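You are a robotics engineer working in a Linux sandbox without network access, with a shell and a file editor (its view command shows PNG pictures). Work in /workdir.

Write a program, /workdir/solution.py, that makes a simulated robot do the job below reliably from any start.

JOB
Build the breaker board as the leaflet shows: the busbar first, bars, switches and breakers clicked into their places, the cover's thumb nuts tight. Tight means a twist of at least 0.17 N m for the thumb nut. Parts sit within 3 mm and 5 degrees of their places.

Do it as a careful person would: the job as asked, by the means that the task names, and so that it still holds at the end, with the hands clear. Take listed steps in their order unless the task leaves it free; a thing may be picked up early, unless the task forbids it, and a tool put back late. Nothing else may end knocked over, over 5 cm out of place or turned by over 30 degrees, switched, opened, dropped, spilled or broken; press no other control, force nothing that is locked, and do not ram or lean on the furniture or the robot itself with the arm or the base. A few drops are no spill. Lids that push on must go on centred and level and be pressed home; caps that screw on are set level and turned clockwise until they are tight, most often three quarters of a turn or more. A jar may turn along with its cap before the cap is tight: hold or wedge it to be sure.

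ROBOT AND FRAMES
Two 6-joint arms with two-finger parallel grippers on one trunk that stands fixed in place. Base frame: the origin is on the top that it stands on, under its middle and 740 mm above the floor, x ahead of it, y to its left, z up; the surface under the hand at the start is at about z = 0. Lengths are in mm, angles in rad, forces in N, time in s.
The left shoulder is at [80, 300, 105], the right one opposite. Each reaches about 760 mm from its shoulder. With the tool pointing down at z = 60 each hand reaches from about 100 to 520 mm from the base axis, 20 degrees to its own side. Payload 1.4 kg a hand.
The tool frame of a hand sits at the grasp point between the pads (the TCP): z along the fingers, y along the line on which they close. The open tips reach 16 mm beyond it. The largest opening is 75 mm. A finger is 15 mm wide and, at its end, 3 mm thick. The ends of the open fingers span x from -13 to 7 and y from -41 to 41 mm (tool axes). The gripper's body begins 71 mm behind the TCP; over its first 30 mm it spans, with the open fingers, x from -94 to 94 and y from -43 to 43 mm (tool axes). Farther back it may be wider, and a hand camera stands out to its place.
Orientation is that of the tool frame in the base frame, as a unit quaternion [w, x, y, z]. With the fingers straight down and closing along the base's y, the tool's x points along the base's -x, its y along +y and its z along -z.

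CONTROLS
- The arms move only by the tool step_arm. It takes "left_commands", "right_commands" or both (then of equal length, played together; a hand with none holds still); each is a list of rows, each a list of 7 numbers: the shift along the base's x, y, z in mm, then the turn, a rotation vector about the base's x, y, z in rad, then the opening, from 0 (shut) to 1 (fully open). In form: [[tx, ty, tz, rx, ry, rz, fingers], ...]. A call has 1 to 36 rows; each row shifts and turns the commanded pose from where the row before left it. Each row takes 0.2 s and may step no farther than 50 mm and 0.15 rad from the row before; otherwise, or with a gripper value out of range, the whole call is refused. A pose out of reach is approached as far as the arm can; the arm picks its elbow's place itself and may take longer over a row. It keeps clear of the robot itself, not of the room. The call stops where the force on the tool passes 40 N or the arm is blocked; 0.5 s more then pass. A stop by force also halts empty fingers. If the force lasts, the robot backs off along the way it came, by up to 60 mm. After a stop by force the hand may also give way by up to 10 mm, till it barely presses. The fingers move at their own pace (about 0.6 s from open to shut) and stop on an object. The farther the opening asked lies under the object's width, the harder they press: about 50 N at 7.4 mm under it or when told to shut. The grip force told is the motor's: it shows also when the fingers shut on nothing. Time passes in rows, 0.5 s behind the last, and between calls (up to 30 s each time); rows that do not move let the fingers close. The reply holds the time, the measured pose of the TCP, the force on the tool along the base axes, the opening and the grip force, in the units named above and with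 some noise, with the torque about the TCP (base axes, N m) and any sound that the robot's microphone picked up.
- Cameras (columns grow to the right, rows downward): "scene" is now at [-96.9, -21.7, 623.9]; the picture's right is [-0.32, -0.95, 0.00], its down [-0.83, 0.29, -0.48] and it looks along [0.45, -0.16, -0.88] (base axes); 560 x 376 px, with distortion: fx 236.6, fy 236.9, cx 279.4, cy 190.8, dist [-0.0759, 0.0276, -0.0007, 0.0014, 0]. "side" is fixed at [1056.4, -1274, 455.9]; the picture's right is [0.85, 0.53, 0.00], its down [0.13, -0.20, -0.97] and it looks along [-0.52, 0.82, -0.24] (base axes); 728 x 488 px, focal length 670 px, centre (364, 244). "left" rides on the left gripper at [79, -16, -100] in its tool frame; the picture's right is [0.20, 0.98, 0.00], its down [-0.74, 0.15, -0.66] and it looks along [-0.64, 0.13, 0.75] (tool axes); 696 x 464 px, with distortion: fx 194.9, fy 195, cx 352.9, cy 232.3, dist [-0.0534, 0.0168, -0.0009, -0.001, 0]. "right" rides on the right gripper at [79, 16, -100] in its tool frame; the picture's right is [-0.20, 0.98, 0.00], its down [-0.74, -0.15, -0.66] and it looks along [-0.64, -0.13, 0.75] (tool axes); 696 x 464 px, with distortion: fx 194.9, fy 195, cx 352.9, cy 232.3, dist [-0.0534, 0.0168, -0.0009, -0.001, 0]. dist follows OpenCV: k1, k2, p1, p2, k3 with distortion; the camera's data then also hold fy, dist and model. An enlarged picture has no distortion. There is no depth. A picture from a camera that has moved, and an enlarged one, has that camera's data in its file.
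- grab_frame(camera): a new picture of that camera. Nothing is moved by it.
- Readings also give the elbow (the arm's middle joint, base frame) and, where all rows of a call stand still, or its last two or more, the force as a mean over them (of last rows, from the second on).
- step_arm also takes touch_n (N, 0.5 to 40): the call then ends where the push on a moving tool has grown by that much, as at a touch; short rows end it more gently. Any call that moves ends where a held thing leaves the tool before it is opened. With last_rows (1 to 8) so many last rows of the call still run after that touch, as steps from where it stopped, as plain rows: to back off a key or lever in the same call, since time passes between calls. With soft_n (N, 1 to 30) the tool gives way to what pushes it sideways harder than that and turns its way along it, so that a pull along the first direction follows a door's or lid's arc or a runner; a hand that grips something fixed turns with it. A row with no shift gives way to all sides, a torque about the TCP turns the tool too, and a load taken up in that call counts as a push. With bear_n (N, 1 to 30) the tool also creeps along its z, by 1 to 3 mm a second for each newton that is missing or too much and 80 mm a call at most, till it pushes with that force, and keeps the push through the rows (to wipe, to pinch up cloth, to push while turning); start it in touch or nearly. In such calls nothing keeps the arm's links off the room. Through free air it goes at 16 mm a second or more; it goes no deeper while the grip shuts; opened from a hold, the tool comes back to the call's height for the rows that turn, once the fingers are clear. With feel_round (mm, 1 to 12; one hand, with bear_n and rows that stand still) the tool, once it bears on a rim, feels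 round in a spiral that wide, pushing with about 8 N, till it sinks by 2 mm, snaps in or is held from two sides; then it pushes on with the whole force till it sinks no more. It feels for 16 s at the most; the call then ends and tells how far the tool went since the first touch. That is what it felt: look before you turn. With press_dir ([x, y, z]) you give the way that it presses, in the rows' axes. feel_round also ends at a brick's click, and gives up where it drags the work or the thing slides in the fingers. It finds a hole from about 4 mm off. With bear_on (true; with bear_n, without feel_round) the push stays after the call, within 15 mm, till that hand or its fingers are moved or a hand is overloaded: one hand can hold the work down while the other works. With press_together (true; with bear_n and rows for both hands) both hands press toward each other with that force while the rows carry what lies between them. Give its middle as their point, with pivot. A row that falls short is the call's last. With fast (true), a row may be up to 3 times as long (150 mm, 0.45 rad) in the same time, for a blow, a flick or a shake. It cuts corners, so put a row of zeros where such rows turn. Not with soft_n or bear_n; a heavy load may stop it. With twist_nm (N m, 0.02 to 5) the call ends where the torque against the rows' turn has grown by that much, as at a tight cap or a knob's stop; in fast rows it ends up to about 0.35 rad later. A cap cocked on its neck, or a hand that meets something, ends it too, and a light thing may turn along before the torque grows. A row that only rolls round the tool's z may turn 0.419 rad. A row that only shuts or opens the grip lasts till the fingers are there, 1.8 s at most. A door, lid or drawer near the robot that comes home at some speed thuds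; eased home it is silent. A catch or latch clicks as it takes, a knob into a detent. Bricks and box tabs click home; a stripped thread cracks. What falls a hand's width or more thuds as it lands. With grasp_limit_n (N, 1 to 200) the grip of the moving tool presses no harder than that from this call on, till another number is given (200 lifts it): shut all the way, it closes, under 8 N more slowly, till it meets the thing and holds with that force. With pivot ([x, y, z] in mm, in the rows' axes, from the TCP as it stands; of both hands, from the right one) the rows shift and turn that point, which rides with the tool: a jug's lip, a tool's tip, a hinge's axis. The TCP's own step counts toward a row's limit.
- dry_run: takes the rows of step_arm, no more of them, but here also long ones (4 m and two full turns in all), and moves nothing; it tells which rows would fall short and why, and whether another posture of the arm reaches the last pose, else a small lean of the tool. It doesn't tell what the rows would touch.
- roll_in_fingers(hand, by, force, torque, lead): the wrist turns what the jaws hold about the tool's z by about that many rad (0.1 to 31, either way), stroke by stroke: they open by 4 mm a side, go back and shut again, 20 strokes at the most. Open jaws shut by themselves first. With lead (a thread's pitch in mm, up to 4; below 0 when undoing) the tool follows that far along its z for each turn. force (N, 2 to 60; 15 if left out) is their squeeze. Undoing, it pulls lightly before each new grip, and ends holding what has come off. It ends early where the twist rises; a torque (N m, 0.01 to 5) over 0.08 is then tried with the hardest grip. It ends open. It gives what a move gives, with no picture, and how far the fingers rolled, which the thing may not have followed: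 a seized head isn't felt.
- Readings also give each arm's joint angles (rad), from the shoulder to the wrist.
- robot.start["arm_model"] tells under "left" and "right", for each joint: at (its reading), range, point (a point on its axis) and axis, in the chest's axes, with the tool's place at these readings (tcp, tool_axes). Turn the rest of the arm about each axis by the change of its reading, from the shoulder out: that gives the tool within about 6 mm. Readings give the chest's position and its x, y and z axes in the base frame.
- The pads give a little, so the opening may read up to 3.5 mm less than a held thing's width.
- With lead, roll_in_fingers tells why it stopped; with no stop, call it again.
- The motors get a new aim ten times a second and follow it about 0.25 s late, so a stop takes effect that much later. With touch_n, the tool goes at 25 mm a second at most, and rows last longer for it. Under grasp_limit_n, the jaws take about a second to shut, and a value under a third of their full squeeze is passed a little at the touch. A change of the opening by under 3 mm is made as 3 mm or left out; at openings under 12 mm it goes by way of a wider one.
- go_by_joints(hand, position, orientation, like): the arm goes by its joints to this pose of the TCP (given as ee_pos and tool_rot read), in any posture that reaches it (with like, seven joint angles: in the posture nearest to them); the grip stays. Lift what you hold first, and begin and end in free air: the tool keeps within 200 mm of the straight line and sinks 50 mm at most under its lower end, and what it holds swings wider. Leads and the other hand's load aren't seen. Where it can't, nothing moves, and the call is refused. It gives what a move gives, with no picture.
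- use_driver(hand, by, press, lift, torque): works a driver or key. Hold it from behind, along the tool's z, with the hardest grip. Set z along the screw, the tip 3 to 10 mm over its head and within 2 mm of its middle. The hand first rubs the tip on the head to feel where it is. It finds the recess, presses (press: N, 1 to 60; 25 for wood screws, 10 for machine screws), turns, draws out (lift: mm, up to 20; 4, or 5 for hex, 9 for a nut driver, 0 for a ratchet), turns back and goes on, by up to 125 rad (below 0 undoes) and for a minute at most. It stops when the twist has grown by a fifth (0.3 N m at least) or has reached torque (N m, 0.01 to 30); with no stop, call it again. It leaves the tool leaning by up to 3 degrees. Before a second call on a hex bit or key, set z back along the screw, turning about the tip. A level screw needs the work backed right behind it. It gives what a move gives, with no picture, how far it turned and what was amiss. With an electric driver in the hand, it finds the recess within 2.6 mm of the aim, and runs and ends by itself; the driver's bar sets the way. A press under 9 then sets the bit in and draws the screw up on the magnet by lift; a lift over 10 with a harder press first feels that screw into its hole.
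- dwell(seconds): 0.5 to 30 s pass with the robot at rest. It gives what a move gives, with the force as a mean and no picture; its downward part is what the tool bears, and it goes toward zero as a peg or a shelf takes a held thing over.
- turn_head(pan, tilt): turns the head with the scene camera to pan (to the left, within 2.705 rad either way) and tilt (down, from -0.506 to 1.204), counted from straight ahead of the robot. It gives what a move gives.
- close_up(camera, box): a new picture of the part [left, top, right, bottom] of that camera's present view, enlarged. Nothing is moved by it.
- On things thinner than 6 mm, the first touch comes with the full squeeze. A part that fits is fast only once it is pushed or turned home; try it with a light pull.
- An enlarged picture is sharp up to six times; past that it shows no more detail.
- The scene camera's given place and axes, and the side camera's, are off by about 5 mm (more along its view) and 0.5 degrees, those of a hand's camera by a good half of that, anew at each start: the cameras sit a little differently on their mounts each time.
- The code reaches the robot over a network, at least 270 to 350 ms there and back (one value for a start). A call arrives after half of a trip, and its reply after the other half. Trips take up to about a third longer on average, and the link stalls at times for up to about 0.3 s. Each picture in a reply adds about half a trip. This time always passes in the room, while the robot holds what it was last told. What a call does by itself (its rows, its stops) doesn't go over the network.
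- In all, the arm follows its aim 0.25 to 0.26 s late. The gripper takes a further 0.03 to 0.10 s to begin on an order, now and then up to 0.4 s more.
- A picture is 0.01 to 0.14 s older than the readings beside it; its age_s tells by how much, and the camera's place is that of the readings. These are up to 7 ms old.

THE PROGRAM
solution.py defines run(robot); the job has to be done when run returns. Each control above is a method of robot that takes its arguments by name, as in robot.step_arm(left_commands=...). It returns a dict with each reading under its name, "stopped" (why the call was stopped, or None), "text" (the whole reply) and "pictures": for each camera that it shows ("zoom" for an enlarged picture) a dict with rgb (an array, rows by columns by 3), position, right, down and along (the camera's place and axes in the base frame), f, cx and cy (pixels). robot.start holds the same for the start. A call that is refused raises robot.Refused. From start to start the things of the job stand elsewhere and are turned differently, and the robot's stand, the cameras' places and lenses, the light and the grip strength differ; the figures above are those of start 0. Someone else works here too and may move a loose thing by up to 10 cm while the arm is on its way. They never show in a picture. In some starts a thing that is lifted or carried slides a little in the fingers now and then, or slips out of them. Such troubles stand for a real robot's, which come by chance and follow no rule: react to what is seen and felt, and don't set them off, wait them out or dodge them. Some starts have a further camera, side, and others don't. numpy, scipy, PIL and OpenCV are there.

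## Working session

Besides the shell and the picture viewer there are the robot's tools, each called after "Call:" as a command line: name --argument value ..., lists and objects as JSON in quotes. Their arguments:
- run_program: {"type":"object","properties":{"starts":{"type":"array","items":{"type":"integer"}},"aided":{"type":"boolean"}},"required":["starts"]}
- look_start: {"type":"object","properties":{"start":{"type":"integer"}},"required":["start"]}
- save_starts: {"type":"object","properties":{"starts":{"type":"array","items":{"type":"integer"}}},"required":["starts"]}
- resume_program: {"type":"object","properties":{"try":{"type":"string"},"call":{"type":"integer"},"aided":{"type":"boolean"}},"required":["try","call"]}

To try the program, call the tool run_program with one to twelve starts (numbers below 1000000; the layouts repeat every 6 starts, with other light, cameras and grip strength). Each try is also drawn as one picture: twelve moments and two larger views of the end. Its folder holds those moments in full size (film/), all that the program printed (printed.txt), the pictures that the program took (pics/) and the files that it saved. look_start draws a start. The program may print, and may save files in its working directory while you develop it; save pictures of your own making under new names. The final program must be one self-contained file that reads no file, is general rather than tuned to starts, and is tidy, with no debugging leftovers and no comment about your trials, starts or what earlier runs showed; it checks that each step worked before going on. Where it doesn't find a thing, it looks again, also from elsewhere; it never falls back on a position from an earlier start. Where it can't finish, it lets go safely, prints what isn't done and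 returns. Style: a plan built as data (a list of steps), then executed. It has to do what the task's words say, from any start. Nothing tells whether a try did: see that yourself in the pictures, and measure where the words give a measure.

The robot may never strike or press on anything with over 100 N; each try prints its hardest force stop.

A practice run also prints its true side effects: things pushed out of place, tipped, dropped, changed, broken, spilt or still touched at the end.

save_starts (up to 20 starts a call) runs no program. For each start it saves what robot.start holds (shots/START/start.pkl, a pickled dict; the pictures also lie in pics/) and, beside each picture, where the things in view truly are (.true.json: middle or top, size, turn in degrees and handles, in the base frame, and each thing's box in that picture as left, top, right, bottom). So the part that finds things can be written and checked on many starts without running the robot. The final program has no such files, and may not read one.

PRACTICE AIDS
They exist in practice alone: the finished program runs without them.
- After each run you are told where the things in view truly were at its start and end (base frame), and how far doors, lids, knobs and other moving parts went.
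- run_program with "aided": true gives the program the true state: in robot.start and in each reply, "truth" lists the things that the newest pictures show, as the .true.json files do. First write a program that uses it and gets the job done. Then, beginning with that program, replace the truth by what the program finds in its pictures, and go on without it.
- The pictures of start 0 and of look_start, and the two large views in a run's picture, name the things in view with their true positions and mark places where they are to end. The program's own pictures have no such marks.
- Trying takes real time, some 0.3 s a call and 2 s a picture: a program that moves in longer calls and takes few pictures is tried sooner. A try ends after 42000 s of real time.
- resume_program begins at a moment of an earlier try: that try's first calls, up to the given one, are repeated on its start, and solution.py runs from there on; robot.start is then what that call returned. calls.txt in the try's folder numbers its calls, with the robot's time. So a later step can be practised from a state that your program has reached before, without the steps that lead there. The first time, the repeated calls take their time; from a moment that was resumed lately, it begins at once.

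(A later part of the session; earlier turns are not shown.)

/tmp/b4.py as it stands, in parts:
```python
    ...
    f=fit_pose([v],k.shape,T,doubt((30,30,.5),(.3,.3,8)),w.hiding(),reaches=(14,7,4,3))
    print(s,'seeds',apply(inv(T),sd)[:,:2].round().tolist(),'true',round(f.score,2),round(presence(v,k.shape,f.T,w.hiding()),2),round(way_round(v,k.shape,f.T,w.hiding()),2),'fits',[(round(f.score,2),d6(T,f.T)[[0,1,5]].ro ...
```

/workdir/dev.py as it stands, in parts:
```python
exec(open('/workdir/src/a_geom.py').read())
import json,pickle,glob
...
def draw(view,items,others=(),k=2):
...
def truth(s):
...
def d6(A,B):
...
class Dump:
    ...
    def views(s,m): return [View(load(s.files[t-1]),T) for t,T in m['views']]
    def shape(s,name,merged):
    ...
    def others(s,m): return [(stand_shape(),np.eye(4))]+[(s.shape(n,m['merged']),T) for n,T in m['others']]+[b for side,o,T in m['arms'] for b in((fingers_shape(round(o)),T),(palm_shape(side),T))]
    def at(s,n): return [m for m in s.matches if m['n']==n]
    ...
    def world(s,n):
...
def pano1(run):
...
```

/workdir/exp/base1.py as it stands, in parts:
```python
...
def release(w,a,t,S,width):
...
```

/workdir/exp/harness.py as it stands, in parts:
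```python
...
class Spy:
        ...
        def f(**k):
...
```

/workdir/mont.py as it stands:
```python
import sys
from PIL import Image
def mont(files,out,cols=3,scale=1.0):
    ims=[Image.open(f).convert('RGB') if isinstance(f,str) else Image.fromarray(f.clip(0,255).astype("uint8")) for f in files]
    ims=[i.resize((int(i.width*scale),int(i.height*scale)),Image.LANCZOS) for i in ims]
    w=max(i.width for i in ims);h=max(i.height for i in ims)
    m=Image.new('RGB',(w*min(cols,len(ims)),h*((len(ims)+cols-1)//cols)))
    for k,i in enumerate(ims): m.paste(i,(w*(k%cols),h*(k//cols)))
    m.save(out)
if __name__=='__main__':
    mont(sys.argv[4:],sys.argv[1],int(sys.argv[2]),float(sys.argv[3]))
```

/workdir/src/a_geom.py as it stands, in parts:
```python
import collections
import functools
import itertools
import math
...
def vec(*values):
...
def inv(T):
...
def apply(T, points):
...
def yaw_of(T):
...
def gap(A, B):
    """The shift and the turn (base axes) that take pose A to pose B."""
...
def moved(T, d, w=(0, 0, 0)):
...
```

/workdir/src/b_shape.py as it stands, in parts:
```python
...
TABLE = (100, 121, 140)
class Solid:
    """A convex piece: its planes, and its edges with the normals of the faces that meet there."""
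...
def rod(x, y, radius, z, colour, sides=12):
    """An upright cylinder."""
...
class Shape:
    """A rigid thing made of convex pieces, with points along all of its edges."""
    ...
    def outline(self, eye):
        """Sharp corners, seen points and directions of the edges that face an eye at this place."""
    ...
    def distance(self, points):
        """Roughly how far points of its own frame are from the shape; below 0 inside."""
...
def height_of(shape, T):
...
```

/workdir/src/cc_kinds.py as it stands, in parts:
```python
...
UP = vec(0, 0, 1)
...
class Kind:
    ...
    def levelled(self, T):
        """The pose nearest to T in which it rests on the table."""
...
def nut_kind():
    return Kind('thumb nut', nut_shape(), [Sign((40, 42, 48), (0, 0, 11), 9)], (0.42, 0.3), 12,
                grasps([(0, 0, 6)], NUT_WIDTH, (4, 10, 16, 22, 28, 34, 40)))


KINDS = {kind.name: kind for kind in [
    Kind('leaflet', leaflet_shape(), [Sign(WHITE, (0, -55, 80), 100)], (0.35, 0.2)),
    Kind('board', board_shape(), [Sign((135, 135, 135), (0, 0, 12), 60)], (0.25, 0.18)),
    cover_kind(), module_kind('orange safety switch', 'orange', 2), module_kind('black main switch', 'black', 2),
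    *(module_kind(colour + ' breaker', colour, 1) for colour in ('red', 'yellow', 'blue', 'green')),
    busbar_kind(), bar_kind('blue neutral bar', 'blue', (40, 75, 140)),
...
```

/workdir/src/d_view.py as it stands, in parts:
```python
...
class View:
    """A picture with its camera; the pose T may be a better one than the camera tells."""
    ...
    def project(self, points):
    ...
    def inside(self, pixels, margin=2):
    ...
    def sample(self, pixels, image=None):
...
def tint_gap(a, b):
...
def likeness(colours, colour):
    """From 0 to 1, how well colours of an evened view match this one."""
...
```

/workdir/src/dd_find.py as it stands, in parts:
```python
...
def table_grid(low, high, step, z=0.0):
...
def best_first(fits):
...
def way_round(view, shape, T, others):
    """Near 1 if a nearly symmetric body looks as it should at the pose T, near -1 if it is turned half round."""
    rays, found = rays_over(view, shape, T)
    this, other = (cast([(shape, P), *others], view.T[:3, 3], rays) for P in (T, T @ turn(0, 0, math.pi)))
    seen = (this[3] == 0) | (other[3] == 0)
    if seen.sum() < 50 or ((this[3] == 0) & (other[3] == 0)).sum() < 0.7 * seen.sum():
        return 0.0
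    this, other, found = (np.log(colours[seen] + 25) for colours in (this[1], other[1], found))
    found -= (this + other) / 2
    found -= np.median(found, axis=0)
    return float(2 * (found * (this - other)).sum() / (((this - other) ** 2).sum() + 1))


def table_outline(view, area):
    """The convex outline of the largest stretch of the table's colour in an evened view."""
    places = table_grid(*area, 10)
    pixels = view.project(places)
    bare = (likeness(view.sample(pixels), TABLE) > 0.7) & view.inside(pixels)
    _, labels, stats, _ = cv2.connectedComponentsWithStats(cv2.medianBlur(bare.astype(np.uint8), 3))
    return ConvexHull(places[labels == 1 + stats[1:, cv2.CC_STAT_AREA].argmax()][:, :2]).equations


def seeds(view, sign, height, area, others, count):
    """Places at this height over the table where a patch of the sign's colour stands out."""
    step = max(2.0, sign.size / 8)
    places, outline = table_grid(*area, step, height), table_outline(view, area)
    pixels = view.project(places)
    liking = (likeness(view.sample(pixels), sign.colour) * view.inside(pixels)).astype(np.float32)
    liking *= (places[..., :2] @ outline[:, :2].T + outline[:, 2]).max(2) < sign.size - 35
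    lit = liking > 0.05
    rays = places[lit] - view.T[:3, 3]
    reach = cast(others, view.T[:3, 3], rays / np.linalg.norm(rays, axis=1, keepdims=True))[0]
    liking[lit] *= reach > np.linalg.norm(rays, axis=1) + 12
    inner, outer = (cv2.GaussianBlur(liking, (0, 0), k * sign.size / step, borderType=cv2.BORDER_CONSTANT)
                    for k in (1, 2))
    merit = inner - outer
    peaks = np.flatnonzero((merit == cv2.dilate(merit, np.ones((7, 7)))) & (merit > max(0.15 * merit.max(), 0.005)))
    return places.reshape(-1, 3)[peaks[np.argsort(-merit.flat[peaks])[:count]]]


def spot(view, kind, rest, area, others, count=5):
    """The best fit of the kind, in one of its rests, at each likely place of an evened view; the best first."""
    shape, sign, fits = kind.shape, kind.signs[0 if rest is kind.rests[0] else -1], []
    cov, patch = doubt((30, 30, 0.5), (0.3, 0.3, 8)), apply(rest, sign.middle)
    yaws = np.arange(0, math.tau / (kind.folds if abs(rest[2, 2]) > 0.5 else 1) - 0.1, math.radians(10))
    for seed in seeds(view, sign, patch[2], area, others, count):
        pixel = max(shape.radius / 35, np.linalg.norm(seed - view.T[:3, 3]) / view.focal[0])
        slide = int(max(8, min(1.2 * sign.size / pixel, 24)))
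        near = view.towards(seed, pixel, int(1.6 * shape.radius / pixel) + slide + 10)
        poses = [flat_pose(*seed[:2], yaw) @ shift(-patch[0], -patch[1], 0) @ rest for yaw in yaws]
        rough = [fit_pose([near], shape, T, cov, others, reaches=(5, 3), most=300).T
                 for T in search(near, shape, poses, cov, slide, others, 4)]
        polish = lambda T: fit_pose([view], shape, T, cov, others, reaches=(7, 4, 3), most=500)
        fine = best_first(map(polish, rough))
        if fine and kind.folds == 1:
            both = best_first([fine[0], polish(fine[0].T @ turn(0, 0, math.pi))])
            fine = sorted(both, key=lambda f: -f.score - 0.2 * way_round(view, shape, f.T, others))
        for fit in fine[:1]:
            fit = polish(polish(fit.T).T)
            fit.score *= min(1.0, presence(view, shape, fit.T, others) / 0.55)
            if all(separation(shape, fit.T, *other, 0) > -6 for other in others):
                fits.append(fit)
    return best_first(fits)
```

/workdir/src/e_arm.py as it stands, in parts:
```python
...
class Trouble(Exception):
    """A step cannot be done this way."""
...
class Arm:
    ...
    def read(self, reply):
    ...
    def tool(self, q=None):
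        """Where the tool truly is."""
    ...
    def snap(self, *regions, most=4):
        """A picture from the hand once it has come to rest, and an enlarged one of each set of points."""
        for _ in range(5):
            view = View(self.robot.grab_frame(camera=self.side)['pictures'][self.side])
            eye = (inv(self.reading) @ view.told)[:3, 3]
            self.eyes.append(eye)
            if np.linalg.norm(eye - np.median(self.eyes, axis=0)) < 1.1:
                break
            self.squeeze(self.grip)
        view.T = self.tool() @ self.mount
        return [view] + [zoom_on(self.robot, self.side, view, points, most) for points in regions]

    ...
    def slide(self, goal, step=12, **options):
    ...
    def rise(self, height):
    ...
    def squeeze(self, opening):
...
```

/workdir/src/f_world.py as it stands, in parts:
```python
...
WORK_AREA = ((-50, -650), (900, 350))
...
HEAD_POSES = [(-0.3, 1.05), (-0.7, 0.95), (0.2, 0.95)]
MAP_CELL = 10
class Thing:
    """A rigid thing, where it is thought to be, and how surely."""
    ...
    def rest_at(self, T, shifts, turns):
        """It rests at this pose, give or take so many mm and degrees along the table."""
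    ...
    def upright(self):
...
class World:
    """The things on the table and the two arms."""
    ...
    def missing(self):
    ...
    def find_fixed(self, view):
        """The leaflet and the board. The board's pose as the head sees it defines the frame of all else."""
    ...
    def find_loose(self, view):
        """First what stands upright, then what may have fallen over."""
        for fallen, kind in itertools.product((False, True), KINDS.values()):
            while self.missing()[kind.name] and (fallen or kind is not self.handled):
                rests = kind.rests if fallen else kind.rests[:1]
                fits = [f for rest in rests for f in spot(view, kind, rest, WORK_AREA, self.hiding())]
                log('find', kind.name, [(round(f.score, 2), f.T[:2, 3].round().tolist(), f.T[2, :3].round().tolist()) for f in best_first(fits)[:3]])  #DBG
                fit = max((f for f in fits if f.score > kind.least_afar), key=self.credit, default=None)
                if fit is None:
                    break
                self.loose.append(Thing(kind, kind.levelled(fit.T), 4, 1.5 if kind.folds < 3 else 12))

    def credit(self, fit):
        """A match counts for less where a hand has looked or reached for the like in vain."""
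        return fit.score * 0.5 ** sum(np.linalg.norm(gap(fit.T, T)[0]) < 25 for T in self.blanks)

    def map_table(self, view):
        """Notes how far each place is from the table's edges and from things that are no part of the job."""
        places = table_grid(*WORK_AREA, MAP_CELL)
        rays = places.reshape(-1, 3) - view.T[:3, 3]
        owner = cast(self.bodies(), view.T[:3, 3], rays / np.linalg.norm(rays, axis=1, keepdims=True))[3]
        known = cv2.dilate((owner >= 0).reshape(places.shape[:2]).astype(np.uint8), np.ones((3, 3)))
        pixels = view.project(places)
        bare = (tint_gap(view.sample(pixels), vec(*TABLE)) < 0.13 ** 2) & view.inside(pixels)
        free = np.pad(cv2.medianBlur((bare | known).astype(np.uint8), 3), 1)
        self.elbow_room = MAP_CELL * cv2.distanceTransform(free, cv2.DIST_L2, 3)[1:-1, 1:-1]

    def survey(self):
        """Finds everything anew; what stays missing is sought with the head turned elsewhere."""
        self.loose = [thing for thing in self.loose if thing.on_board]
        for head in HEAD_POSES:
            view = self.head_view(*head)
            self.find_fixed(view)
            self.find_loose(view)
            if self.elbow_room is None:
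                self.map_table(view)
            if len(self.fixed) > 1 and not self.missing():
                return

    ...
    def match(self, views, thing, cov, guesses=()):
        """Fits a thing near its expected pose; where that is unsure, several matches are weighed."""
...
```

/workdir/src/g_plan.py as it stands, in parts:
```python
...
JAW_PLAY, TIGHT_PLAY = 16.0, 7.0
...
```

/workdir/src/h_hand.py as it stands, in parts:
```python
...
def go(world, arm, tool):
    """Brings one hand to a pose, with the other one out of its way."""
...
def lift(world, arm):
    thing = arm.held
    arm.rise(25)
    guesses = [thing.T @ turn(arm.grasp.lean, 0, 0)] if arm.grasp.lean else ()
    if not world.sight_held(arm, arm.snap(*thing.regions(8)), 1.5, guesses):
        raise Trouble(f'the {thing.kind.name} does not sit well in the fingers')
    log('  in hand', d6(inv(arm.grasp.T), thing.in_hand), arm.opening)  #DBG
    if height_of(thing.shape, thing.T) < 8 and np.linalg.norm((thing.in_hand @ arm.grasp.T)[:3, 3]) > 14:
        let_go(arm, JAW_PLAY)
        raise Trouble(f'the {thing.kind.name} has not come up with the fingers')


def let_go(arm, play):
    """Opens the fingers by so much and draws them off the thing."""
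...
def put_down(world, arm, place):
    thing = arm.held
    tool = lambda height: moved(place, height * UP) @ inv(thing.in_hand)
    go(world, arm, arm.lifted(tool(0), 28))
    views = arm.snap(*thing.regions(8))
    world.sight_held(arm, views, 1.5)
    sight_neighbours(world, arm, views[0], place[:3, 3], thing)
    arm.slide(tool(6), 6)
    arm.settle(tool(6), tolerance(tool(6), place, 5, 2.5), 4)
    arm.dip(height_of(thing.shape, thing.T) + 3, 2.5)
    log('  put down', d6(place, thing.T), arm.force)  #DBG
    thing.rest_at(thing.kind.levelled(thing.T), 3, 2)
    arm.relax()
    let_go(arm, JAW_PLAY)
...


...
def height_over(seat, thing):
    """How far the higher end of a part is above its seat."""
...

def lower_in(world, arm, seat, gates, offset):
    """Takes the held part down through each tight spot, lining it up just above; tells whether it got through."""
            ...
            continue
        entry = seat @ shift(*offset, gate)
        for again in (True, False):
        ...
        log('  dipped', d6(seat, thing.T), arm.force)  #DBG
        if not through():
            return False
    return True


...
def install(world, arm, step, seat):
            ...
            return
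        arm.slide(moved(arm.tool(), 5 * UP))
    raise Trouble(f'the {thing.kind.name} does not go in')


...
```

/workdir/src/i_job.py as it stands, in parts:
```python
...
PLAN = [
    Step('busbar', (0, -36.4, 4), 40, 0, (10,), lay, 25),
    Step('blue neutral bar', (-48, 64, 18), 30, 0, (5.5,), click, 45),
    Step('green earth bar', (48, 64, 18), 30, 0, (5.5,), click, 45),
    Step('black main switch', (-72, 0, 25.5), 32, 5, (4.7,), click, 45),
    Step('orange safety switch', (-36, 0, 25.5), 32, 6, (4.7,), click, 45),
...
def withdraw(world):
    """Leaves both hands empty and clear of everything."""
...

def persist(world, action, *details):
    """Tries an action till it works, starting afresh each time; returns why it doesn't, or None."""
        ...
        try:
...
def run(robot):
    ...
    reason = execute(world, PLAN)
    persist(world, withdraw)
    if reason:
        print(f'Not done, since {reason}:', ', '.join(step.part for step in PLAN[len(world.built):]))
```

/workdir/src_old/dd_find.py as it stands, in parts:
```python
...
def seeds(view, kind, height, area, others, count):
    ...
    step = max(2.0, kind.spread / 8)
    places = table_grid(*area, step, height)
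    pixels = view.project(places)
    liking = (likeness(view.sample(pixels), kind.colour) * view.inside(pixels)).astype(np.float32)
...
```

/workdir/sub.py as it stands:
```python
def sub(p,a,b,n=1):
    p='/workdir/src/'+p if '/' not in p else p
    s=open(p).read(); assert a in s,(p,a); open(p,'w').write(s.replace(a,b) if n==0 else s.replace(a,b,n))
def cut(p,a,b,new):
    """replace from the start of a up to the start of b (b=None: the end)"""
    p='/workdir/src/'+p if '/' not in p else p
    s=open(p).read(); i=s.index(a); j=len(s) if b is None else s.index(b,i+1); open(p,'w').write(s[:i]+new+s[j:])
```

```bash
cd /workdir && python3 - <<'E'
from sub import *
# finding
sub('dd_find.py','''    """The convex outline of the largest stretch of the table's colour in an evened view."""''','''    """A function that tells how far points lie inside the largest stretch of the table's colour in an evened view."""''')
sub('dd_find.py',"    return ConvexHull(places[labels == 1 + stats[1:, cv2.CC_STAT_AREA].argmax()][:, :2]).equations\n","""    sides = ConvexHull(places[labels == 1 + stats[1:, cv2.CC_STAT_AREA].argmax()][:, :2]).equations
    return lambda points: -(points[..., :2] @ sides[:, :2].T + sides[:, 2]).max(-1)
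""")
sub('dd_find.py',"    places, outline = table_grid(*area, step, height), table_outline(view, area)\n","    places = table_grid(*area, step, height)\n")
sub('dd_find.py',"    liking *= (places[..., :2] @ outline[:, :2].T + outline[:, 2]).max(2) < sign.size - 35\n","    liking *= table_outline(view, area)(places) > 35 - sign.size\n")
sub('dd_find.py',"    return best_first(fits)\n","    inside = table_outline(view, area)\n    return best_first(fit for fit in fits if inside(fit.T[:3, 3]) > 10)\n")
sub('dd_find.py',"< 0.7 * seen.sum()","< 0.88 * seen.sum()")
sub('f_world.py',"""                fit = max((f for f in fits if f.score > kind.least_afar), key=self.credit, default=None)
""","""                fits = [f for f in fits if f.score > kind.least_afar and self.stand.distance(f.T[None, :3, 3]) > 8]
                if not fits:
                    break
                T = max(fits, key=self.credit).T
""")
sub('f_world.py',"""                if fit is None:
                    break
                self.loose.append(Thing(kind, kind.levelled(fit.T),""","""                self.loose.append(Thing(kind, kind.levelled(T),""")
sub('cc_kinds.py',"(0.42, 0.3), 12","(0.44, 0.3), 12")
sub('f_world.py',"            if self.elbow_room is None:\n                self.map_table(view)","            if head is HEAD_POSES[0]:\n                self.map_table(view)")
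sub('f_world.py',"    def survey(self):",'''    def shun(self, point):
        """Nothing more is to be put down round this point."""
        apart = np.linalg.norm(table_grid(*WORK_AREA, MAP_CELL) - point, axis=2)
        self.elbow_room = np.minimum(self.elbow_room, apart - 40)

    def survey(self):''')
# putting down
sub('h_hand.py',"    thing.rest_at(thing.kind.levelled(thing.T), 3, 2)\n","""    if height_of(thing.shape, thing.T) > 9:
        world.shun(place[:3, 3])
        raise Trouble(f'something is in the way under the {thing.kind.name}')
    thing.rest_at(thing.kind.levelled(thing.T), 3, 2)
""")
# gates
cut('h_hand.py',"def lower_in","        entry = seat",'''def is_through(thing, seat, gate):
    depth = 3.5 if thing.shape.radius < 25 else min(1.5, gate / 8)
    return height_over(seat, thing) < gate - depth and np.linalg.norm(gap(seat, thing.T)[0][:2]) < 3.5


def back_out(arm, seat, gate):
    arm.slide(moved(arm.tool(), max(5, gate + 5 - height_over(seat, arm.held)) * UP), 6)


def lower_in(world, arm, seat, gates, offset):
    """Takes the held part down through each tight spot, lining it up just above; tells whether it got through."""
    thing = arm.held
    turns = (1.2, min(1.5, 50 / thing.shape.high[0]), min(0.5, 30 / thing.shape.high[0]))
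    turns = (2, 2, 20) if thing.kind.folds > 2 else turns
    for gate, bottom in zip(gates, [min(a - 3, b + 3) for a, b in zip(gates, gates[1:])] + [-2]):
        if is_through(thing, seat, gate):
            continue
        if height_over(seat, thing) < gate - 1:
            back_out(arm, seat, gate)
''')
sub('h_hand.py',"        if not through():\n","        if not is_through(thing, seat, gate):\n")
sub('h_hand.py',"        arm.slide(moved(arm.tool(), 5 * UP))\n","        back_out(arm, seat, step.gates[-1])\n")
# snaps
cut('e_arm.py',"        for _ in range(5):\n            view = View","        view.T = self.tool() @ self.mount",'''        for count in range(5):
            view = View(self.robot.grab_frame(camera=self.side)['pictures'][self.side])
            self.eyes.append((inv(self.reading) @ view.told)[:3, 3])
            usual = np.linalg.norm(self.eyes[-1] - np.median(self.eyes, axis=0)) < 1.1
            if usual or count and np.linalg.norm(self.eyes[-1] - self.eyes[-2]) < 0.3:
                break
            self.squeeze(self.grip)
''')
# giving up
sub('i_job.py',"""            arm.rise(25)
""","""            if arm.tool()[2, 3] < 200:
                arm.rise(25)
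""")
sub('i_job.py',"def persist(",'''def release(world):
    """The last resort: lowers what a hand still holds till it rests on something, and lets go."""
    for arm in world.arms:
        if arm.held:
            arm.slide(moved(arm.tool(), -(height_of(arm.held.shape, arm.held.T) + 5) * UP), touch_n=8)
            let_go(arm, JAW_PLAY)


def persist(''')
cut('i_job.py',"    persist(world, withdraw)\n    if reason",None,'''    if persist(world, withdraw):
        with contextlib.suppress(Trouble, robot.Refused):
            release(world)
            withdraw(world)
    if reason:
        print(f'Not done, since {reason}:', ', '.join(step.part for step in PLAN[len(world.built):]))
''')
sub('a_geom.py',"import collections\n","import collections\nimport contextlib\n")
E
./mk; python3 /tmp/b4.py "range(60,66)" > o1.txt & python3 /tmp/b4.py "range(66,72)" > o2.txt; wait; cat o1.txt o2.txt | sed 's/seeds.*true/true/' | cut -c1-130
```

```text
60 true 0.55 0.83 0.0 fits [(0.22, [285.0, -128.0, -88.0]), (0.04, [-325.0, -524.0, -135.0])]
61 true 0.51 0.95 0.0 fits [(0.52, [4.0, 5.0, -1.0]), (0.07, [-370.0, -464.0, -142.0])]
62 true 0.55 0.95 0.0 fits [(0.11, [295.0, -136.0, -79.0])]
63 true 0.46 0.9 0.0 fits [(0.14, [308.0, -119.0, 107.0]), (0.04, [-331.0, -544.0, -139.0])]
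64 true 0.5 0.94 0.0 fits [(0.53, [-13.0, -7.0, 1.0])]
65 true 0.44 0.96 0.0 fits [(0.45, [-5.0, -3.0, 1.0])]
66 true 0.59 0.94 0.0 fits []
67 true 0.26 0.9 0.0 fits []
68 true 0.52 0.89 0.0 fits [(0.5, [-1.0, -6.0, -1.0]), (0.13, [295.0, -145.0, -79.0])]
69 true 0.46 0.92 0.0 fits [(0.04, [-332.0, -548.0, -138.0])]
70 true 0.39 0.96 0.0 fits [(0.57, [-10.0, 5.0, 0.0])]
71 true 0.46 0.97 0.0 fits [(0.47, [-2.0, -2.0, 1.0])]
```

```bash
cd /workdir && python3 - <<'E'
from sub import *
sub('dd_find.py',"if inside(fit.T[:3, 3]) > 10)","if inside(apply(fit.T, shape.skin)).max() > 15)")
E
sed -i 's/(round(f.score,2),d6(T,f.T)/(round(f.score,2),round(table_outline(v,WORK_AREA)(apply(f.T,k.shape.skin)).max()),d6(T,f.T)/' /tmp/b4.py
./mk; python3 /tmp/b4.py "range(60,66)" > o1.txt & python3 /tmp/b4.py "range(66,72)" > o2.txt; wait; cat o1.txt o2.txt | sed 's/seeds.*fits//' | cut -c1-130
```

```text
60  [(0.22, 237, [285.0, -128.0, -88.0]), (0.04, 246, [-325.0, -524.0, -135.0])]
61  [(0.52, 163, [4.0, 5.0, -1.0]), (0.07, 313, [-370.0, -464.0, -142.0])]
62  [(0.58, 130, [-6.0, -3.0, 0.0]), (0.11, 273, [295.0, -136.0, -79.0])]
63  [(0.51, 31, [-7.0, 10.0, -0.0]), (0.14, 239, [308.0, -119.0, 107.0]), (0.04, 284, [-331.0, -544.0, -139.0]), (0.04, 42, [157.0
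64  [(0.53, 180, [-13.0, -7.0, 1.0]), (0.11, 36, [6.0, -779.0, 167.0])]
65  [(0.45, 178, [-5.0, -3.0, 1.0])]
66  [(0.61, 130, [-2.0, 8.0, -0.0])]
67  [(0.59, 130, [8.0, 15.0, -1.0]), (0.04, 227, [-374.0, -526.0, -134.0])]
68  [(0.5, 127, [-1.0, -6.0, -1.0]), (0.13, 316, [295.0, -145.0, -79.0]), (0.03, 214, [-368.0, -581.0, -123.0])]
69  [(0.46, 76, [2.0, 7.0, -0.0]), (0.13, 223, [315.0, -124.0, 107.0]), (0.04, 298, [-332.0, -548.0, -138.0])]
70  [(0.57, 179, [-10.0, 5.0, 0.0]), (0.07, 31, [-7.0, -782.0, 177.0])]
71  [(0.47, 176, [-2.0, -2.0, 1.0])]
```

```bash
cd /workdir && cat > /tmp/b8.py <<'E'
exec(open('/workdir/dev.py').read())
ims=[]
for s in (60,63,69):
    v=pano1(f'040_start{s}'); places=table_grid((-150,-750),(1000,600),3); px=v.project(places); im=np.clip(v.sample(px),0,255).astype(np.uint8)
    like=likeness(v.sample(px),TABLE); ins=table_outline(v,WORK_AREA)(places)
    im[(like>.7)&(np.indices(like.shape).sum(0)%2==0)]=(0,255,0); im[np.abs(ins)<3]=(255,0,0); ims.append(np.ascontiguousarray(im[::-1]))
mont(ims,'/workdir/pics/t.png',3)
E
python3 /tmp/b8.py
```

```text
(no output)
```

View /workdir/pics/t.png

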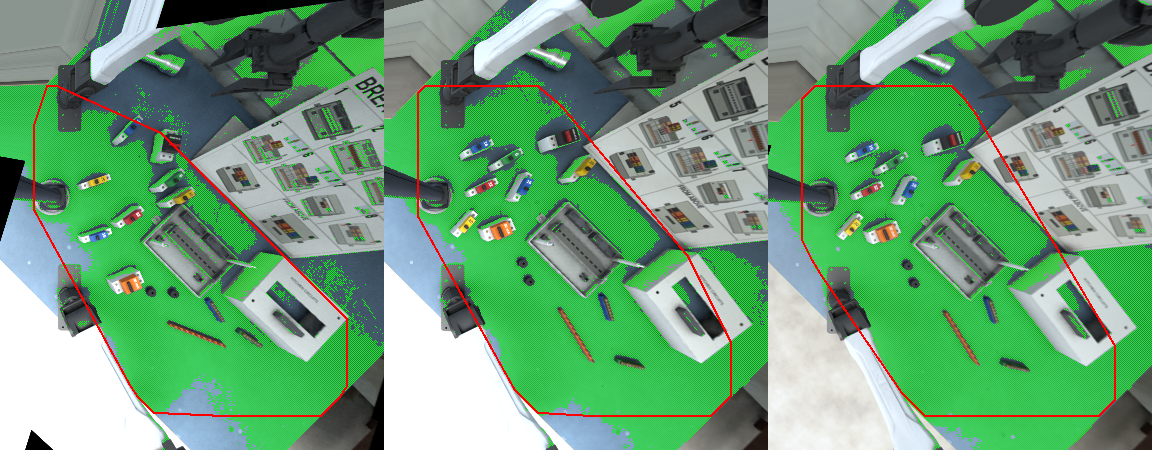

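```bash
cd /workdir && python3 - <<'E'
from sub import *
sub('dd_find.py',"def table_outline(view, area):",'''def bare_table(view, places):
    """Which places show the table's tint in an evened view, in light or in shade."""
    pixels = view.project(places)
    return (tint_gap(view.sample(pixels), vec(*TABLE)) < 0.13 ** 2) & view.inside(pixels)


def table_outline(view, area):''')
sub('dd_find.py',"""    pixels = view.project(places)
    bare = (likeness(view.sample(pixels), TABLE) > 0.7) & view.inside(pixels)
    _, labels, stats, _ = cv2.connectedComponentsWithStats(cv2.medianBlur(bare.astype(np.uint8), 3))
""","""    _, labels, stats, _ = cv2.connectedComponentsWithStats(cv2.medianBlur(bare_table(view, places).astype(np.uint8), 3))
""")
sub('dd_find.py',"the largest stretch of the table's colour in an evened view","the largest stretch of bare table")
sub('f_world.py',"""        pixels = view.project(places)
        bare = (tint_gap(view.sample(pixels), vec(*TABLE)) < 0.13 ** 2) & view.inside(pixels)
        free = np.pad(cv2.medianBlur((bare | known)""","""        free = np.pad(cv2.medianBlur((bare_table(view, places) | known)""")
sub('f_world.py',"if f.score > kind.least_afar and self.stand.distance(f.T[None, :3, 3]) > 8]","if f.score > kind.least_afar and self.may_stand(kind, f.T[:3, 3])]")
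sub('f_world.py',"    def credit(self, fit):",'''    def may_stand(self, kind, point):
        """Whether a part could be at this point: off the robot's own feet, and about within its reach."""
        far = min(np.linalg.norm((point - arm.chain.points[0])[:2]) for arm in self.arms)
        return self.stand.distance(point[None])[0] > 8 and far < 700 + kind.shape.radius

    def credit(self, fit):''')
E
./mk; sed -i 's/(60,63,69)/(60,63,69,62,65,71)/; s/like=likeness(v.sample(px),TABLE)/like=bare_table(v,places)*1./' /tmp/b8.py; python3 /tmp/b8.py
```

```text
(no output)
```

View /workdir/pics/t.png

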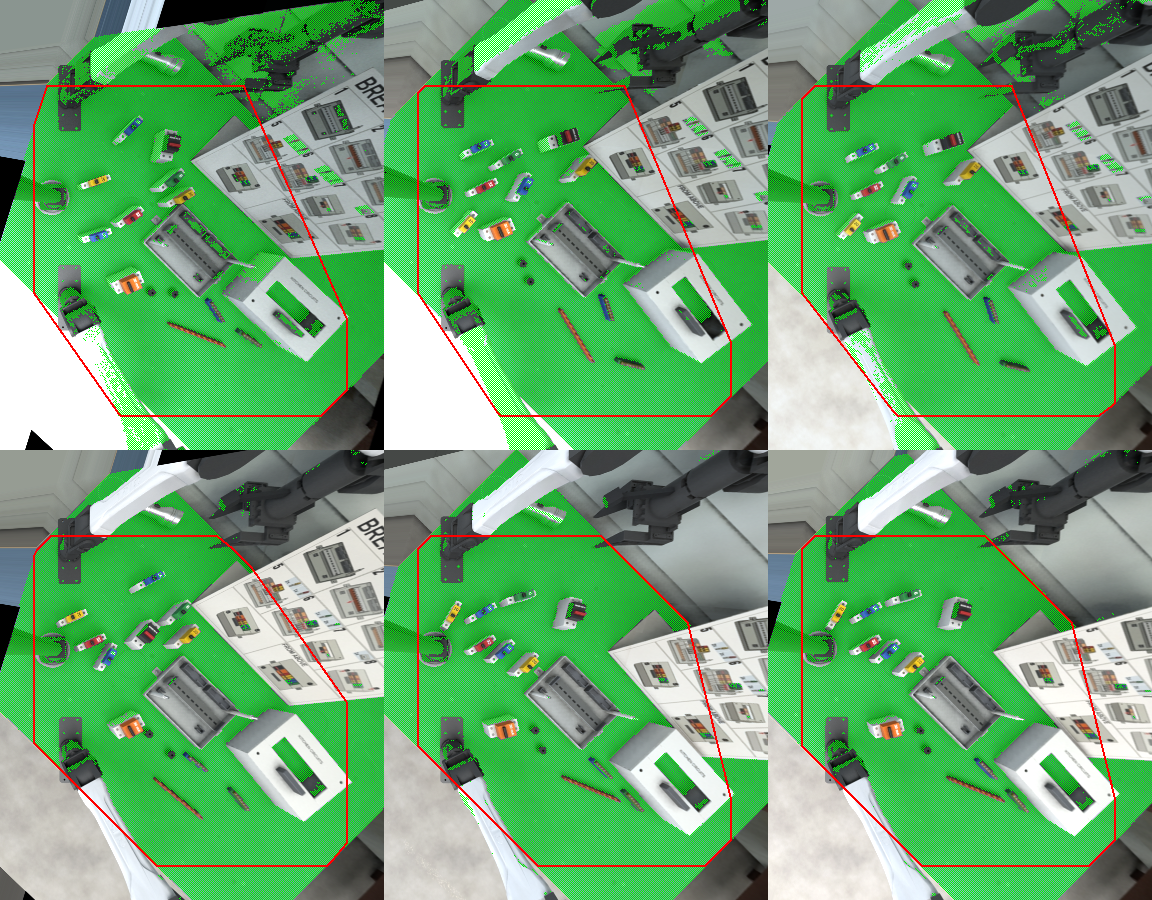

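```bash
cd /workdir && cat > test_find2.py <<'E'
exec(open('/workdir/dev.py').read())
import sys,time
def log(*a): pass
for s in eval(sys.argv[2]):
    run=f'{sys.argv[1]}_start{s}'; v=pano1(run); w=Dump(run).world(15); w.fixed=[]; w.loose=[]; w.board=None; t0=time.time(); sc=[]
    def log(*a):
        if a[0]=='find' and a[2] and not np.isscalar(a[2][0]): sc.append((a[1],[x[0] for x in a[2]]))
    w.find_fixed(v); w.find_loose(v); tr=truth(s%6); bad=[]
    for t in w.fixed+w.loose:
        if t.kind.name=='board': continue
        u=min((u for u in tr if t.kind.name in u['name']),key=lambda u:np.linalg.norm(np.array(u['centre'][:2])-t.T[:2,3]))
        e=np.linalg.norm(np.array(u['centre'][:2])-t.T[:2,3]); da=(np.degrees(yaw_of(t.T))-u['yaw']+180/t.kind.folds)%(360/t.kind.folds)-180/t.kind.folds
        if e>20 or (abs(da)>6 and t.kind.folds<3) or not t.upright(): bad.append((t.kind.name,round(e),round(da)))
    print(s,len(w.fixed),dict(w.missing()),bad,[(n[:7],x[:2]) for n,x in sc if 'bar' in n],f'{time.time()-t0:.0f}s',flush=True)
E
python3 test_find2.py 040 "range(60,66)" > o1.txt & python3 test_find2.py 040 "range(66,72)" > o2.txt; wait; cat o1.txt o2.txt | cut -c1-200
```

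```text
60 2 {} [] [('busbar', [0.36]), ('blue ne', [0.35, 0.01]), ('green e', [0.28, 0.0])] 35s
61 2 {} [] [('busbar', [0.37]), ('blue ne', [0.15, 0.03]), ('green e', [0.21, 0.0])] 34s
62 2 {} [] [('busbar', [0.4]), ('blue ne', [0.13, 0.0]), ('green e', [0.39, 0.01])] 32s
63 2 {} [] [('busbar', [0.51]), ('blue ne', [0.38, 0.01]), ('green e', [0.29, 0.01])] 31s
64 2 {} [] [('busbar', [0.6]), ('blue ne', [0.32, 0.0]), ('green e', [0.45, 0.01])] 34s
65 2 {} [] [('busbar', [0.38]), ('blue ne', [0.26, 0.0]), ('green e', [0.4, 0.01])] 33s
66 2 {} [] [('busbar', [0.37]), ('blue ne', [0.35, 0.01]), ('green e', [0.27, 0.01])] 34s
67 2 {} [] [('busbar', [0.37]), ('blue ne', [0.28, 0.21]), ('green e', [0.3, 0.09])] 35s
68 2 {} [] [('busbar', [0.46]), ('blue ne', [0.17, 0.0]), ('green e', [0.39, 0.01])] 32s
69 2 {} [] [('busbar', [0.45]), ('blue ne', [0.33, 0.01]), ('green e', [0.26, 0.01])] 32s
70 2 {} [] [('busbar', [0.59]), ('blue ne', [0.39, 0.0]), ('green e', [0.5, 0.01])] 34s
71 2 {} [] [('busbar', [0.36]), ('blue ne', [0.21, 0.0]), ('green e', [0.37, 0.01])] 33s
```

```bash
cd /workdir && python3 stats.py 040 thumb | tr -d '\n' | sed 's/  */ /g; s/p10/p10\n/g' | cut -c1-260 | head -30
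```

```text
60 61 810 thumb : T 836 thumb : (-0.4 0.3 10.5) (0.2 0.1 10.4) (0.5 1.7 10.3) (1.4 -0.2 3.4) p10
 1016 thumb : (0.4 0.3 12.7) (-1.1 0.7 12.6) (-2.7 1.2 12.1) (-0.1 -0.1 12.9) (0.1 0.9 12.8) (-3.3 0.6 5.4) p10
62 996 thumb : (-0.2 0.5 10.9) (0.9 0.1 4.2) p10
 1117 thumb : (0.6 -0.2 3.9) p10
63 955 thumb : (-0.3 0.5 10.9) (-0.0 0.5 10.9) (1.2 -0.4 4.0) p10
 1062 thumb : (0.3 0.8 13.9) (-1.8 2.5 14.5) (-1.6 2.0 14.1) (-1.8 2.2 14.5) (-0.3 2.1 14.5) (-1.6 0.1 14.2) (-0.4 2.4 14.6) (-3.1 0.1 14.1) (-0.4 -0.5 14.5) (-2.1 2.5 14.5) T 1296 thumb : (0.3 -0.0 5.0) p10
64 930 thumb : (0.8 -0.3 5.1) p10
 1008 thumb : (0.7 0.1 13.6) (-0.7 1.4 12.5) (-0.7 1.8 12.2) (-1.6 0.5 5.8) p10
65 926 thumb : (1.4 -0.0 3.9) p10
 1042 thumb : (0.9 -0.1 4.1) p10
66 1411 thumb : (0.5 -0.3 4.4) p10
 1553 thumb : (-0.2 1.0 13.4) (-1.8 0.5 13.4) (-2.6 0.9 13.1) (-0.4 -0.4 13.6) (-1.1 0.6 13.8) (-3.6 0.5 6.3) p10
67 909 thumb : (0.9 -0.0 5.2) p10
 1045 thumb : (0.3 0.7 13.3) (-1.6 0.7 13.5) (-2.5 2.4 13.5) (-3.4 0.9 6.4) p10
68 928 thumb : (-1.2 0.4 11.1) (1.2 0.0 3.7) p10
 1019 thumb : (0.5 -0.2 4.0) p10
69 1026 thumb : (-0.7 0.1 11.1) (0.9 -0.5 4.0) p10
 1149 thumb : (0.4 -1.7 11.7) (-0.6 1.0 11.5) (0.2 -0.2 4.8) p10
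70 963 thumb : (0.5 -0.3 4.5) p10
 1132 thumb : (0.3 0.9 13.6) (-2.1 1.7 13.8) (-0.7 2.6 12.7) (-1.5 0.0 12.4) (-0.9 0.1 12.3) (-2.3 0.8 5.9) p10
71 967 thumb : (1.1 -0.3 4.1) p10
 1067 thumb : (0.6 -0.2 4.3) p10
```

```bash
cd /workdir && ./lg 040 63 1062 1112 'find|press' | grep -v "truth thumb" | cut -c1-110 | head -30; grep "truth thumb" runs/040_start63/log.txt | awk -F'[][]' '$2>1095 && $2<1135' | cut -c1-100 | tail -12
```

```text
[1062] match cover [(0.73, 354)] [-1. -1.9 -1.5 -0.3 0.2 0.1] 
[1062] match board [(0.26, 138)] [-0. -0.2 -0.1 0. 0. 0.3] 
[1062] match thumb nut [(0.69, 469)] [0. 0.3 -0.3 -0.1 -0.1 -4. ] 
[1062] seated thumb nut [0. 0.2 1.8 -0.1 -0.1 -4. ] 
[1062] STEP 13 thumb nut t=1768 
[1062] MOVE thumb nut [258. -187.4] right cost 6.1 tip [0. 0. 6.] tilt 28 lean 0 w 24 direct 
[1062] travel right [249. -215. 60.] height 145 spare 1.0 margins [13. 22.] 
[1074] match thumb nut [(0.72, 435)] [1.5 1.6 -0.9 0.3 0.1 9.2] 
[1086] match thumb nut [(0.74, 425)] [0.6 0.1 0.3 0.1 -0. 0.1] 
[1090] at grasp [-0.3 -0.6 -0. -0.3 -0.2 -0.2] [0.8 0.1 -0.3] 
[1103] match thumb nut [(0.68, 314)] [0.1 -0.3 -0.5 0.4 0.1 0.1] 
[1103] in hand [-0.2 0.1 -0.7 0.2 0.4 -0.3] 23.2 
[1103] travel right [518. -174. 127.] height 145 spare 1.0 margins [17. 19.] 
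[1106] match cover [(0.9, 331)] [0.2 1.2 0.5 0.5 0. 0. ] 
[1106] match board [(0.4, 163)] [0.3 0.3 -0.1 -0. -0. -0.2] 
[1106] match thumb nut [(0.54, 295)] [-3.6 0.5 1.4 0.2 4.8 0. ] 
[1109] match cover [(0.89, 249)] [-1.7 0.2 0. -0.1 -0. 0.3] 
[1109] match board [(0.31, 180)] [-0.2 0.2 -0.3 0. 0.1 0.2] 
[1109] match thumb nut [(0.5, 322)] [-0.3 0.1 0.2 0.2 0.2 0.1] 
[1114]       truth thumb nut [528.0, -185.0, 100.0] -119.0 {'tilt': 5, 'foot_top_z': [90.0, 110.0]}
[1117]       truth thumb nut [529.0, -185.0, 100.0] -121.0 {'tilt': 5, 'foot_top_z': [90.0, 111.0]}
[1118]       truth thumb nut [529.0, -185.0, 98.0] -121.0 {'tilt': 5, 'foot_top_z': [87.0, 108.0]}
[1119]       truth thumb nut [530.0, -185.0, 98.0] -121.0 {'tilt': 5, 'foot_top_z': [88.0, 108.0]}
[1123]       truth thumb nut [531.0, -185.0, 98.0] -121.0 {'tilt': 5, 'foot_top_z': [88.0, 108.0]}
[1125]       truth thumb nut [529.0, -184.0, 98.0] -117.0 {'tilt': 5, 'foot_top_z': [88.0, 108.0]}
[1126]       truth thumb nut [529.0, -185.0, 98.0] -117.0 {'tilt': 5, 'foot_top_z': [88.0, 108.0]}
[1127]       truth thumb nut [528.0, -184.0, 99.0] -116.0 {'tilt': 5, 'foot_top_z': [89.0, 109.0]}
[1130]       truth thumb nut [529.0, -182.0, 100.0] -120.0 {'tilt': 6, 'foot_top_z': [90.0, 111.0]}
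[1131]       truth thumb nut [529.0, -183.0, 100.0] -120.0 {'tilt': 6, 'foot_top_z': [90.0, 111.0]}
[1132]       truth thumb nut [529.0, -183.0, 100.0] -119.0 {'tilt': 6, 'foot_top_z': [90.0, 111.0]}
[1134]       truth thumb nut [528.0, -183.0, 98.0] -119.0 {'tilt': 5, 'foot_top_z': [87.0, 108.0]}
```

```bash
cd /workdir && cat > /tmp/b9.py <<'E'
exec(open('/workdir/dev.py').read())
D=Dump('040_start63'); ims=[]
for n in (1103,1106,1109):
    m=[m for m in D.at(n) if m['name']=='thumb nut'][0]; v=D.views(m)[1]; sh=KINDS['thumb nut'].shape
    for T in (m['prior'],m['fit'][0]):
        c=v.project(apply(T,sh.middle)).astype(int); im=draw(v,[(sh,T)],D.others(m),k=2)
        ims.append(np.ascontiguousarray(im[max(0,2*c[1]-190):2*c[1]+190,max(0,2*c[0]-210):2*c[0]+210]))
mont([ims[i] for i in (0,2,4,1,3,5)],'/workdir/pics/t.png',3)
E
python3 /tmp/b9.py
```

```text
(no output)
```

View /workdir/pics/t.png

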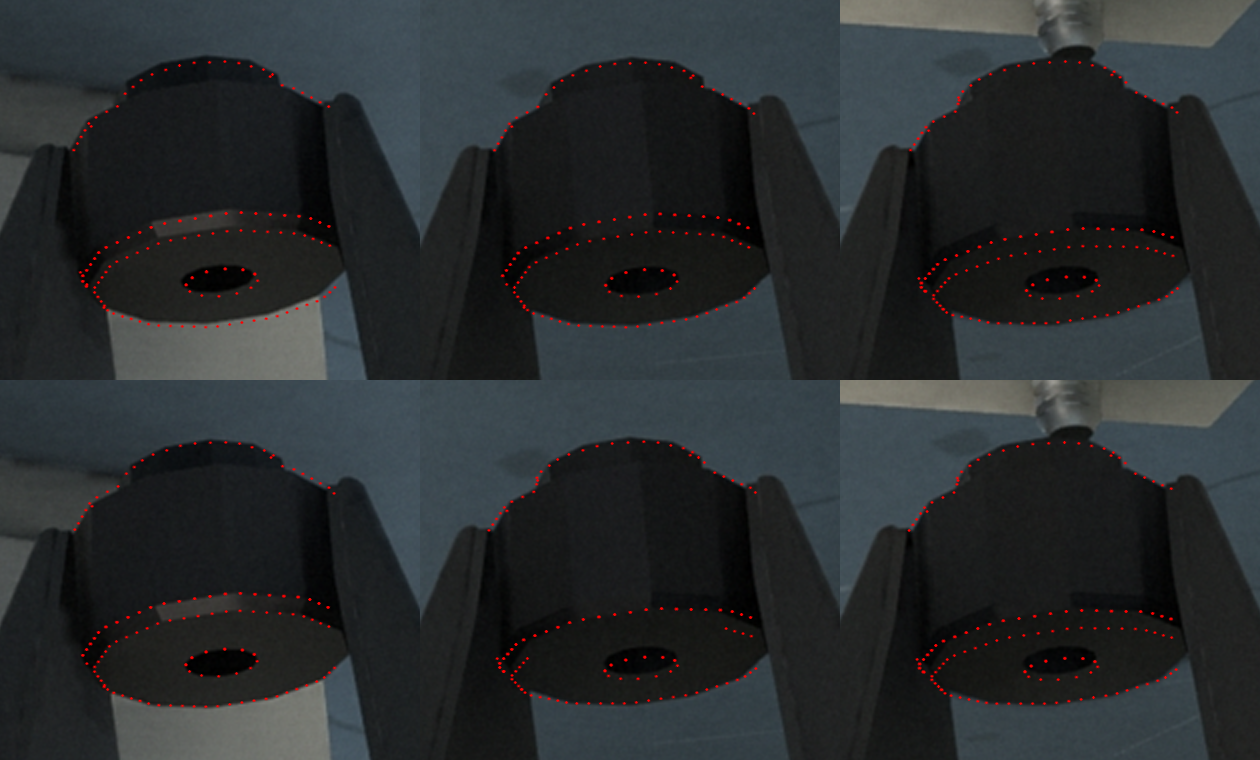

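```bash
cd /workdir && cat > /tmp/c1.py <<'E'
exec(open('/workdir/dev.py').read())
import sys
def log(*a): pass
angles = (np.arange(12) + 0.5) * math.tau / 12
ring = lambda radius, z: [(radius * math.cos(a), radius * math.sin(a), z) for a in angles]
def var(body,bev,collar):
    return Shape([Solid(ring(12.38, 4.4) + ring(12.38, 16.7), body), rod(0, 0, 7.9, (0, 4.4), collar), Solid(ring(12.38, 16.7) + ring(11.4, 17.85), bev), rod(0, 0, 3.3, (17.85, 17.9), (15, 15, 15))], 1.2)
V={'A':KINDS['thumb nut'].shape,'B':var((42,43,47,1),(42,43,47,1),(42,43,47,1))}
res={k:[] for k in V}
for s in eval(sys.argv[1]):
    D=Dump(f'040_start{s}'); ms=[m for m in D.matches if m['name']=='thumb nut']
    for i,m in enumerate(ms):
        st=D.states[m['n']-1]['arms'][0]; pv=D.states[ms[i-1]['n']-1]['arms'][0] if i else None
        if st['heldi'] is None or pv is None or pv['heldi'] is None or (i>1 and D.states[ms[i-2]['n']-1]['arms'][0]['heldi'] is not None): continue
        out=f'{s} {m["n"]}'
        for k,sh in V.items():
            P=[]
            for mm,start in ((ms[i-1],None),(m,0)):
                tool=mm['arms'][0][2]; prior=mm['prior'] if start is None else tool@P[0]
                w=World.__new__(World); w.hiding=lambda *a: D.others(mm); th=Thing(KINDS['thumb nut'],prior,1,1); th.shape=sh
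                f=w.match(D.views(mm),th,mm['cov']); P.append(inv(tool)@(f.T if f else prior)); sc=f.score if f else 0
            d=d6(P[0],P[1]); res[k].append(d); out+=f'  {k} {d6(inv(ms[i-1]["arms"][0][2])@ms[i-1]["prior"],P[0])[[0,2,4]]} {d[[0,2,4]]} {sc:.2f}'
        print(out,flush=True)
E
python3 /tmp/c1.py "range(61,66)" > o1.txt & python3 /tmp/c1.py "range(66,72)" > o2.txt; wait; cat o1.txt o2.txt | sed 's/  */ /g; s/\[ /[/g' | cut -c1-130
```

```text
61 880 A [3.5 -2.3 -1. ] [0.4 -0.5 -0.3] 0.61 B [3.3 -2.3 -0.4] [0.3 -0.5 -0.2] 0.78
61 1057 A [-0.2 -0.5 0.3] [-2.9 1.1 4.9] 0.61 B [-0.5 -0.4 0.7] [0.4 -0.3 -0.2] 0.82
62 1010 A [1.9 -1.8 -0.3] [0.3 -0.5 -0. ] 0.69 B [1.7 -1.7 0.2] [0.3 -0.5 -0. ] 0.85
62 1159 A [2.9 -0.6 -0.5] [0.1 -0.3 0.1] 0.63 B [2.7 -0.4 -0.5] [0.2 -0.3 0.1] 0.84
63 971 A [2.3 -1.9 -0.4] [0.4 -0.4 -0.1] 0.68 B [2.1 -1.8 0.1] [0.3 -0.4 -0.1] 0.84
63 1106 A [0.1 -0.5 0.1] [-3.6 1.4 4.8] 0.54 B [-0.1 -0.4 0.3] [0. -0.2 -0.1] 0.80
63 1319 A [0.8 -0.2 -0.1] [0. -0.1 -0.1] 0.58 B [0.7 -0.1 -0.1] [0.1 -0.2 -0. ] 0.84
64 945 A [1.8 -0.3 -0.1] [0.2 -0.2 0. ] 0.65 B [2.2 -0.5 -0.5] [0.3 -0.2 -0.1] 0.85
64 1022 A [-3.8 1.3 4.3] [-0.3 -0.6 1. ] 0.62 B [-0.7 0.1 -0.6] [-0.2 -0.5 1.3] 0.72
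65 941 A [2.6 -1.5 -0.5] [0.2 -0.5 -0.3] 0.58 B [2.6 -1.6 -0.2] [0.2 -0.5 -0.1] 0.75
65 1084 A [1.5 -0.2 -0.3] [0.3 -0.5 -0.2] 0.54 B [1.2 -0.1 -0.1] [0.4 -0.5 -0.3] 0.73
66 1430 A [2.6 -1.9 -0.6] [0.2 -0.5 -0.2] 0.64 B [2.5 -1.9 -0.5] [0.2 -0.5 -0.1] 0.81
66 1579 A [0.9 -0.6 0.1] [-2.8 1.2 5.1] 0.60 B [0.8 -0.6 0.1] [0.1 -0.1 0.1] 0.84
67 954 A [0.7 -0.7 -0. ] [0.2 -0.3 -0.1] 0.65 B [0.6 -0.7 -0.2] [0.2 -0.3 -0.1] 0.86
67 1077 A [0.1 -0.6 0.3] [-3. 1.5 5.5] 0.58 B [0.3 -0.7 -0.1] [0.2 -0.2 0. ] 0.86
68 946 A [1.9 -1.6 -0.5] [0.3 -0.5 0. ] 0.60 B [1.8 -1.6 0.1] [0.3 -0.5 -0. ] 0.80
68 1042 A [0.6 -0.6 -0.2] [0.2 -0.3 0.2] 0.62 B [0.7 -0.6 -0.3] [0.1 -0.3 0.2] 0.83
69 1044 A [2.3 -2.1 -0.7] [0.3 -0.5 0.2] 0.67 B [2.2 -2. -0.3] [0.3 -0.4 -0. ] 0.85
69 1194 A [-0.4 -0.2 0.1] [0.1 -0.3 -0.3] 0.63 B [-0.7 -0.1 0.1] [0.3 -0.4 -0.2] 0.84
70 1000 A [1.3 -1.8 -0.6] [0.2 -0.4 -0.1] 0.69 B [1.2 -1.8 -0.4] [0.1 -0.4 -0.1] 0.86
70 1149 A [-2. 1.9 -0.6] [-3.4 -0.5 4.7] 0.67 B [-2.1 2. -0.1] [0.5 -2. -0.1] 0.80
71 982 A [1.9 -2.1 -0.5] [0.4 -0.5 -0.1] 0.66 B [1.8 -2. -0.1] [0.3 -0.5 0.1] 0.82
71 1093 A [1.4 -0.6 0.1] [0.1 -0.2 -0.1] 0.60 B [1.1 -0.5 0.2] [0.2 -0.2 -0.2] 0.80
```

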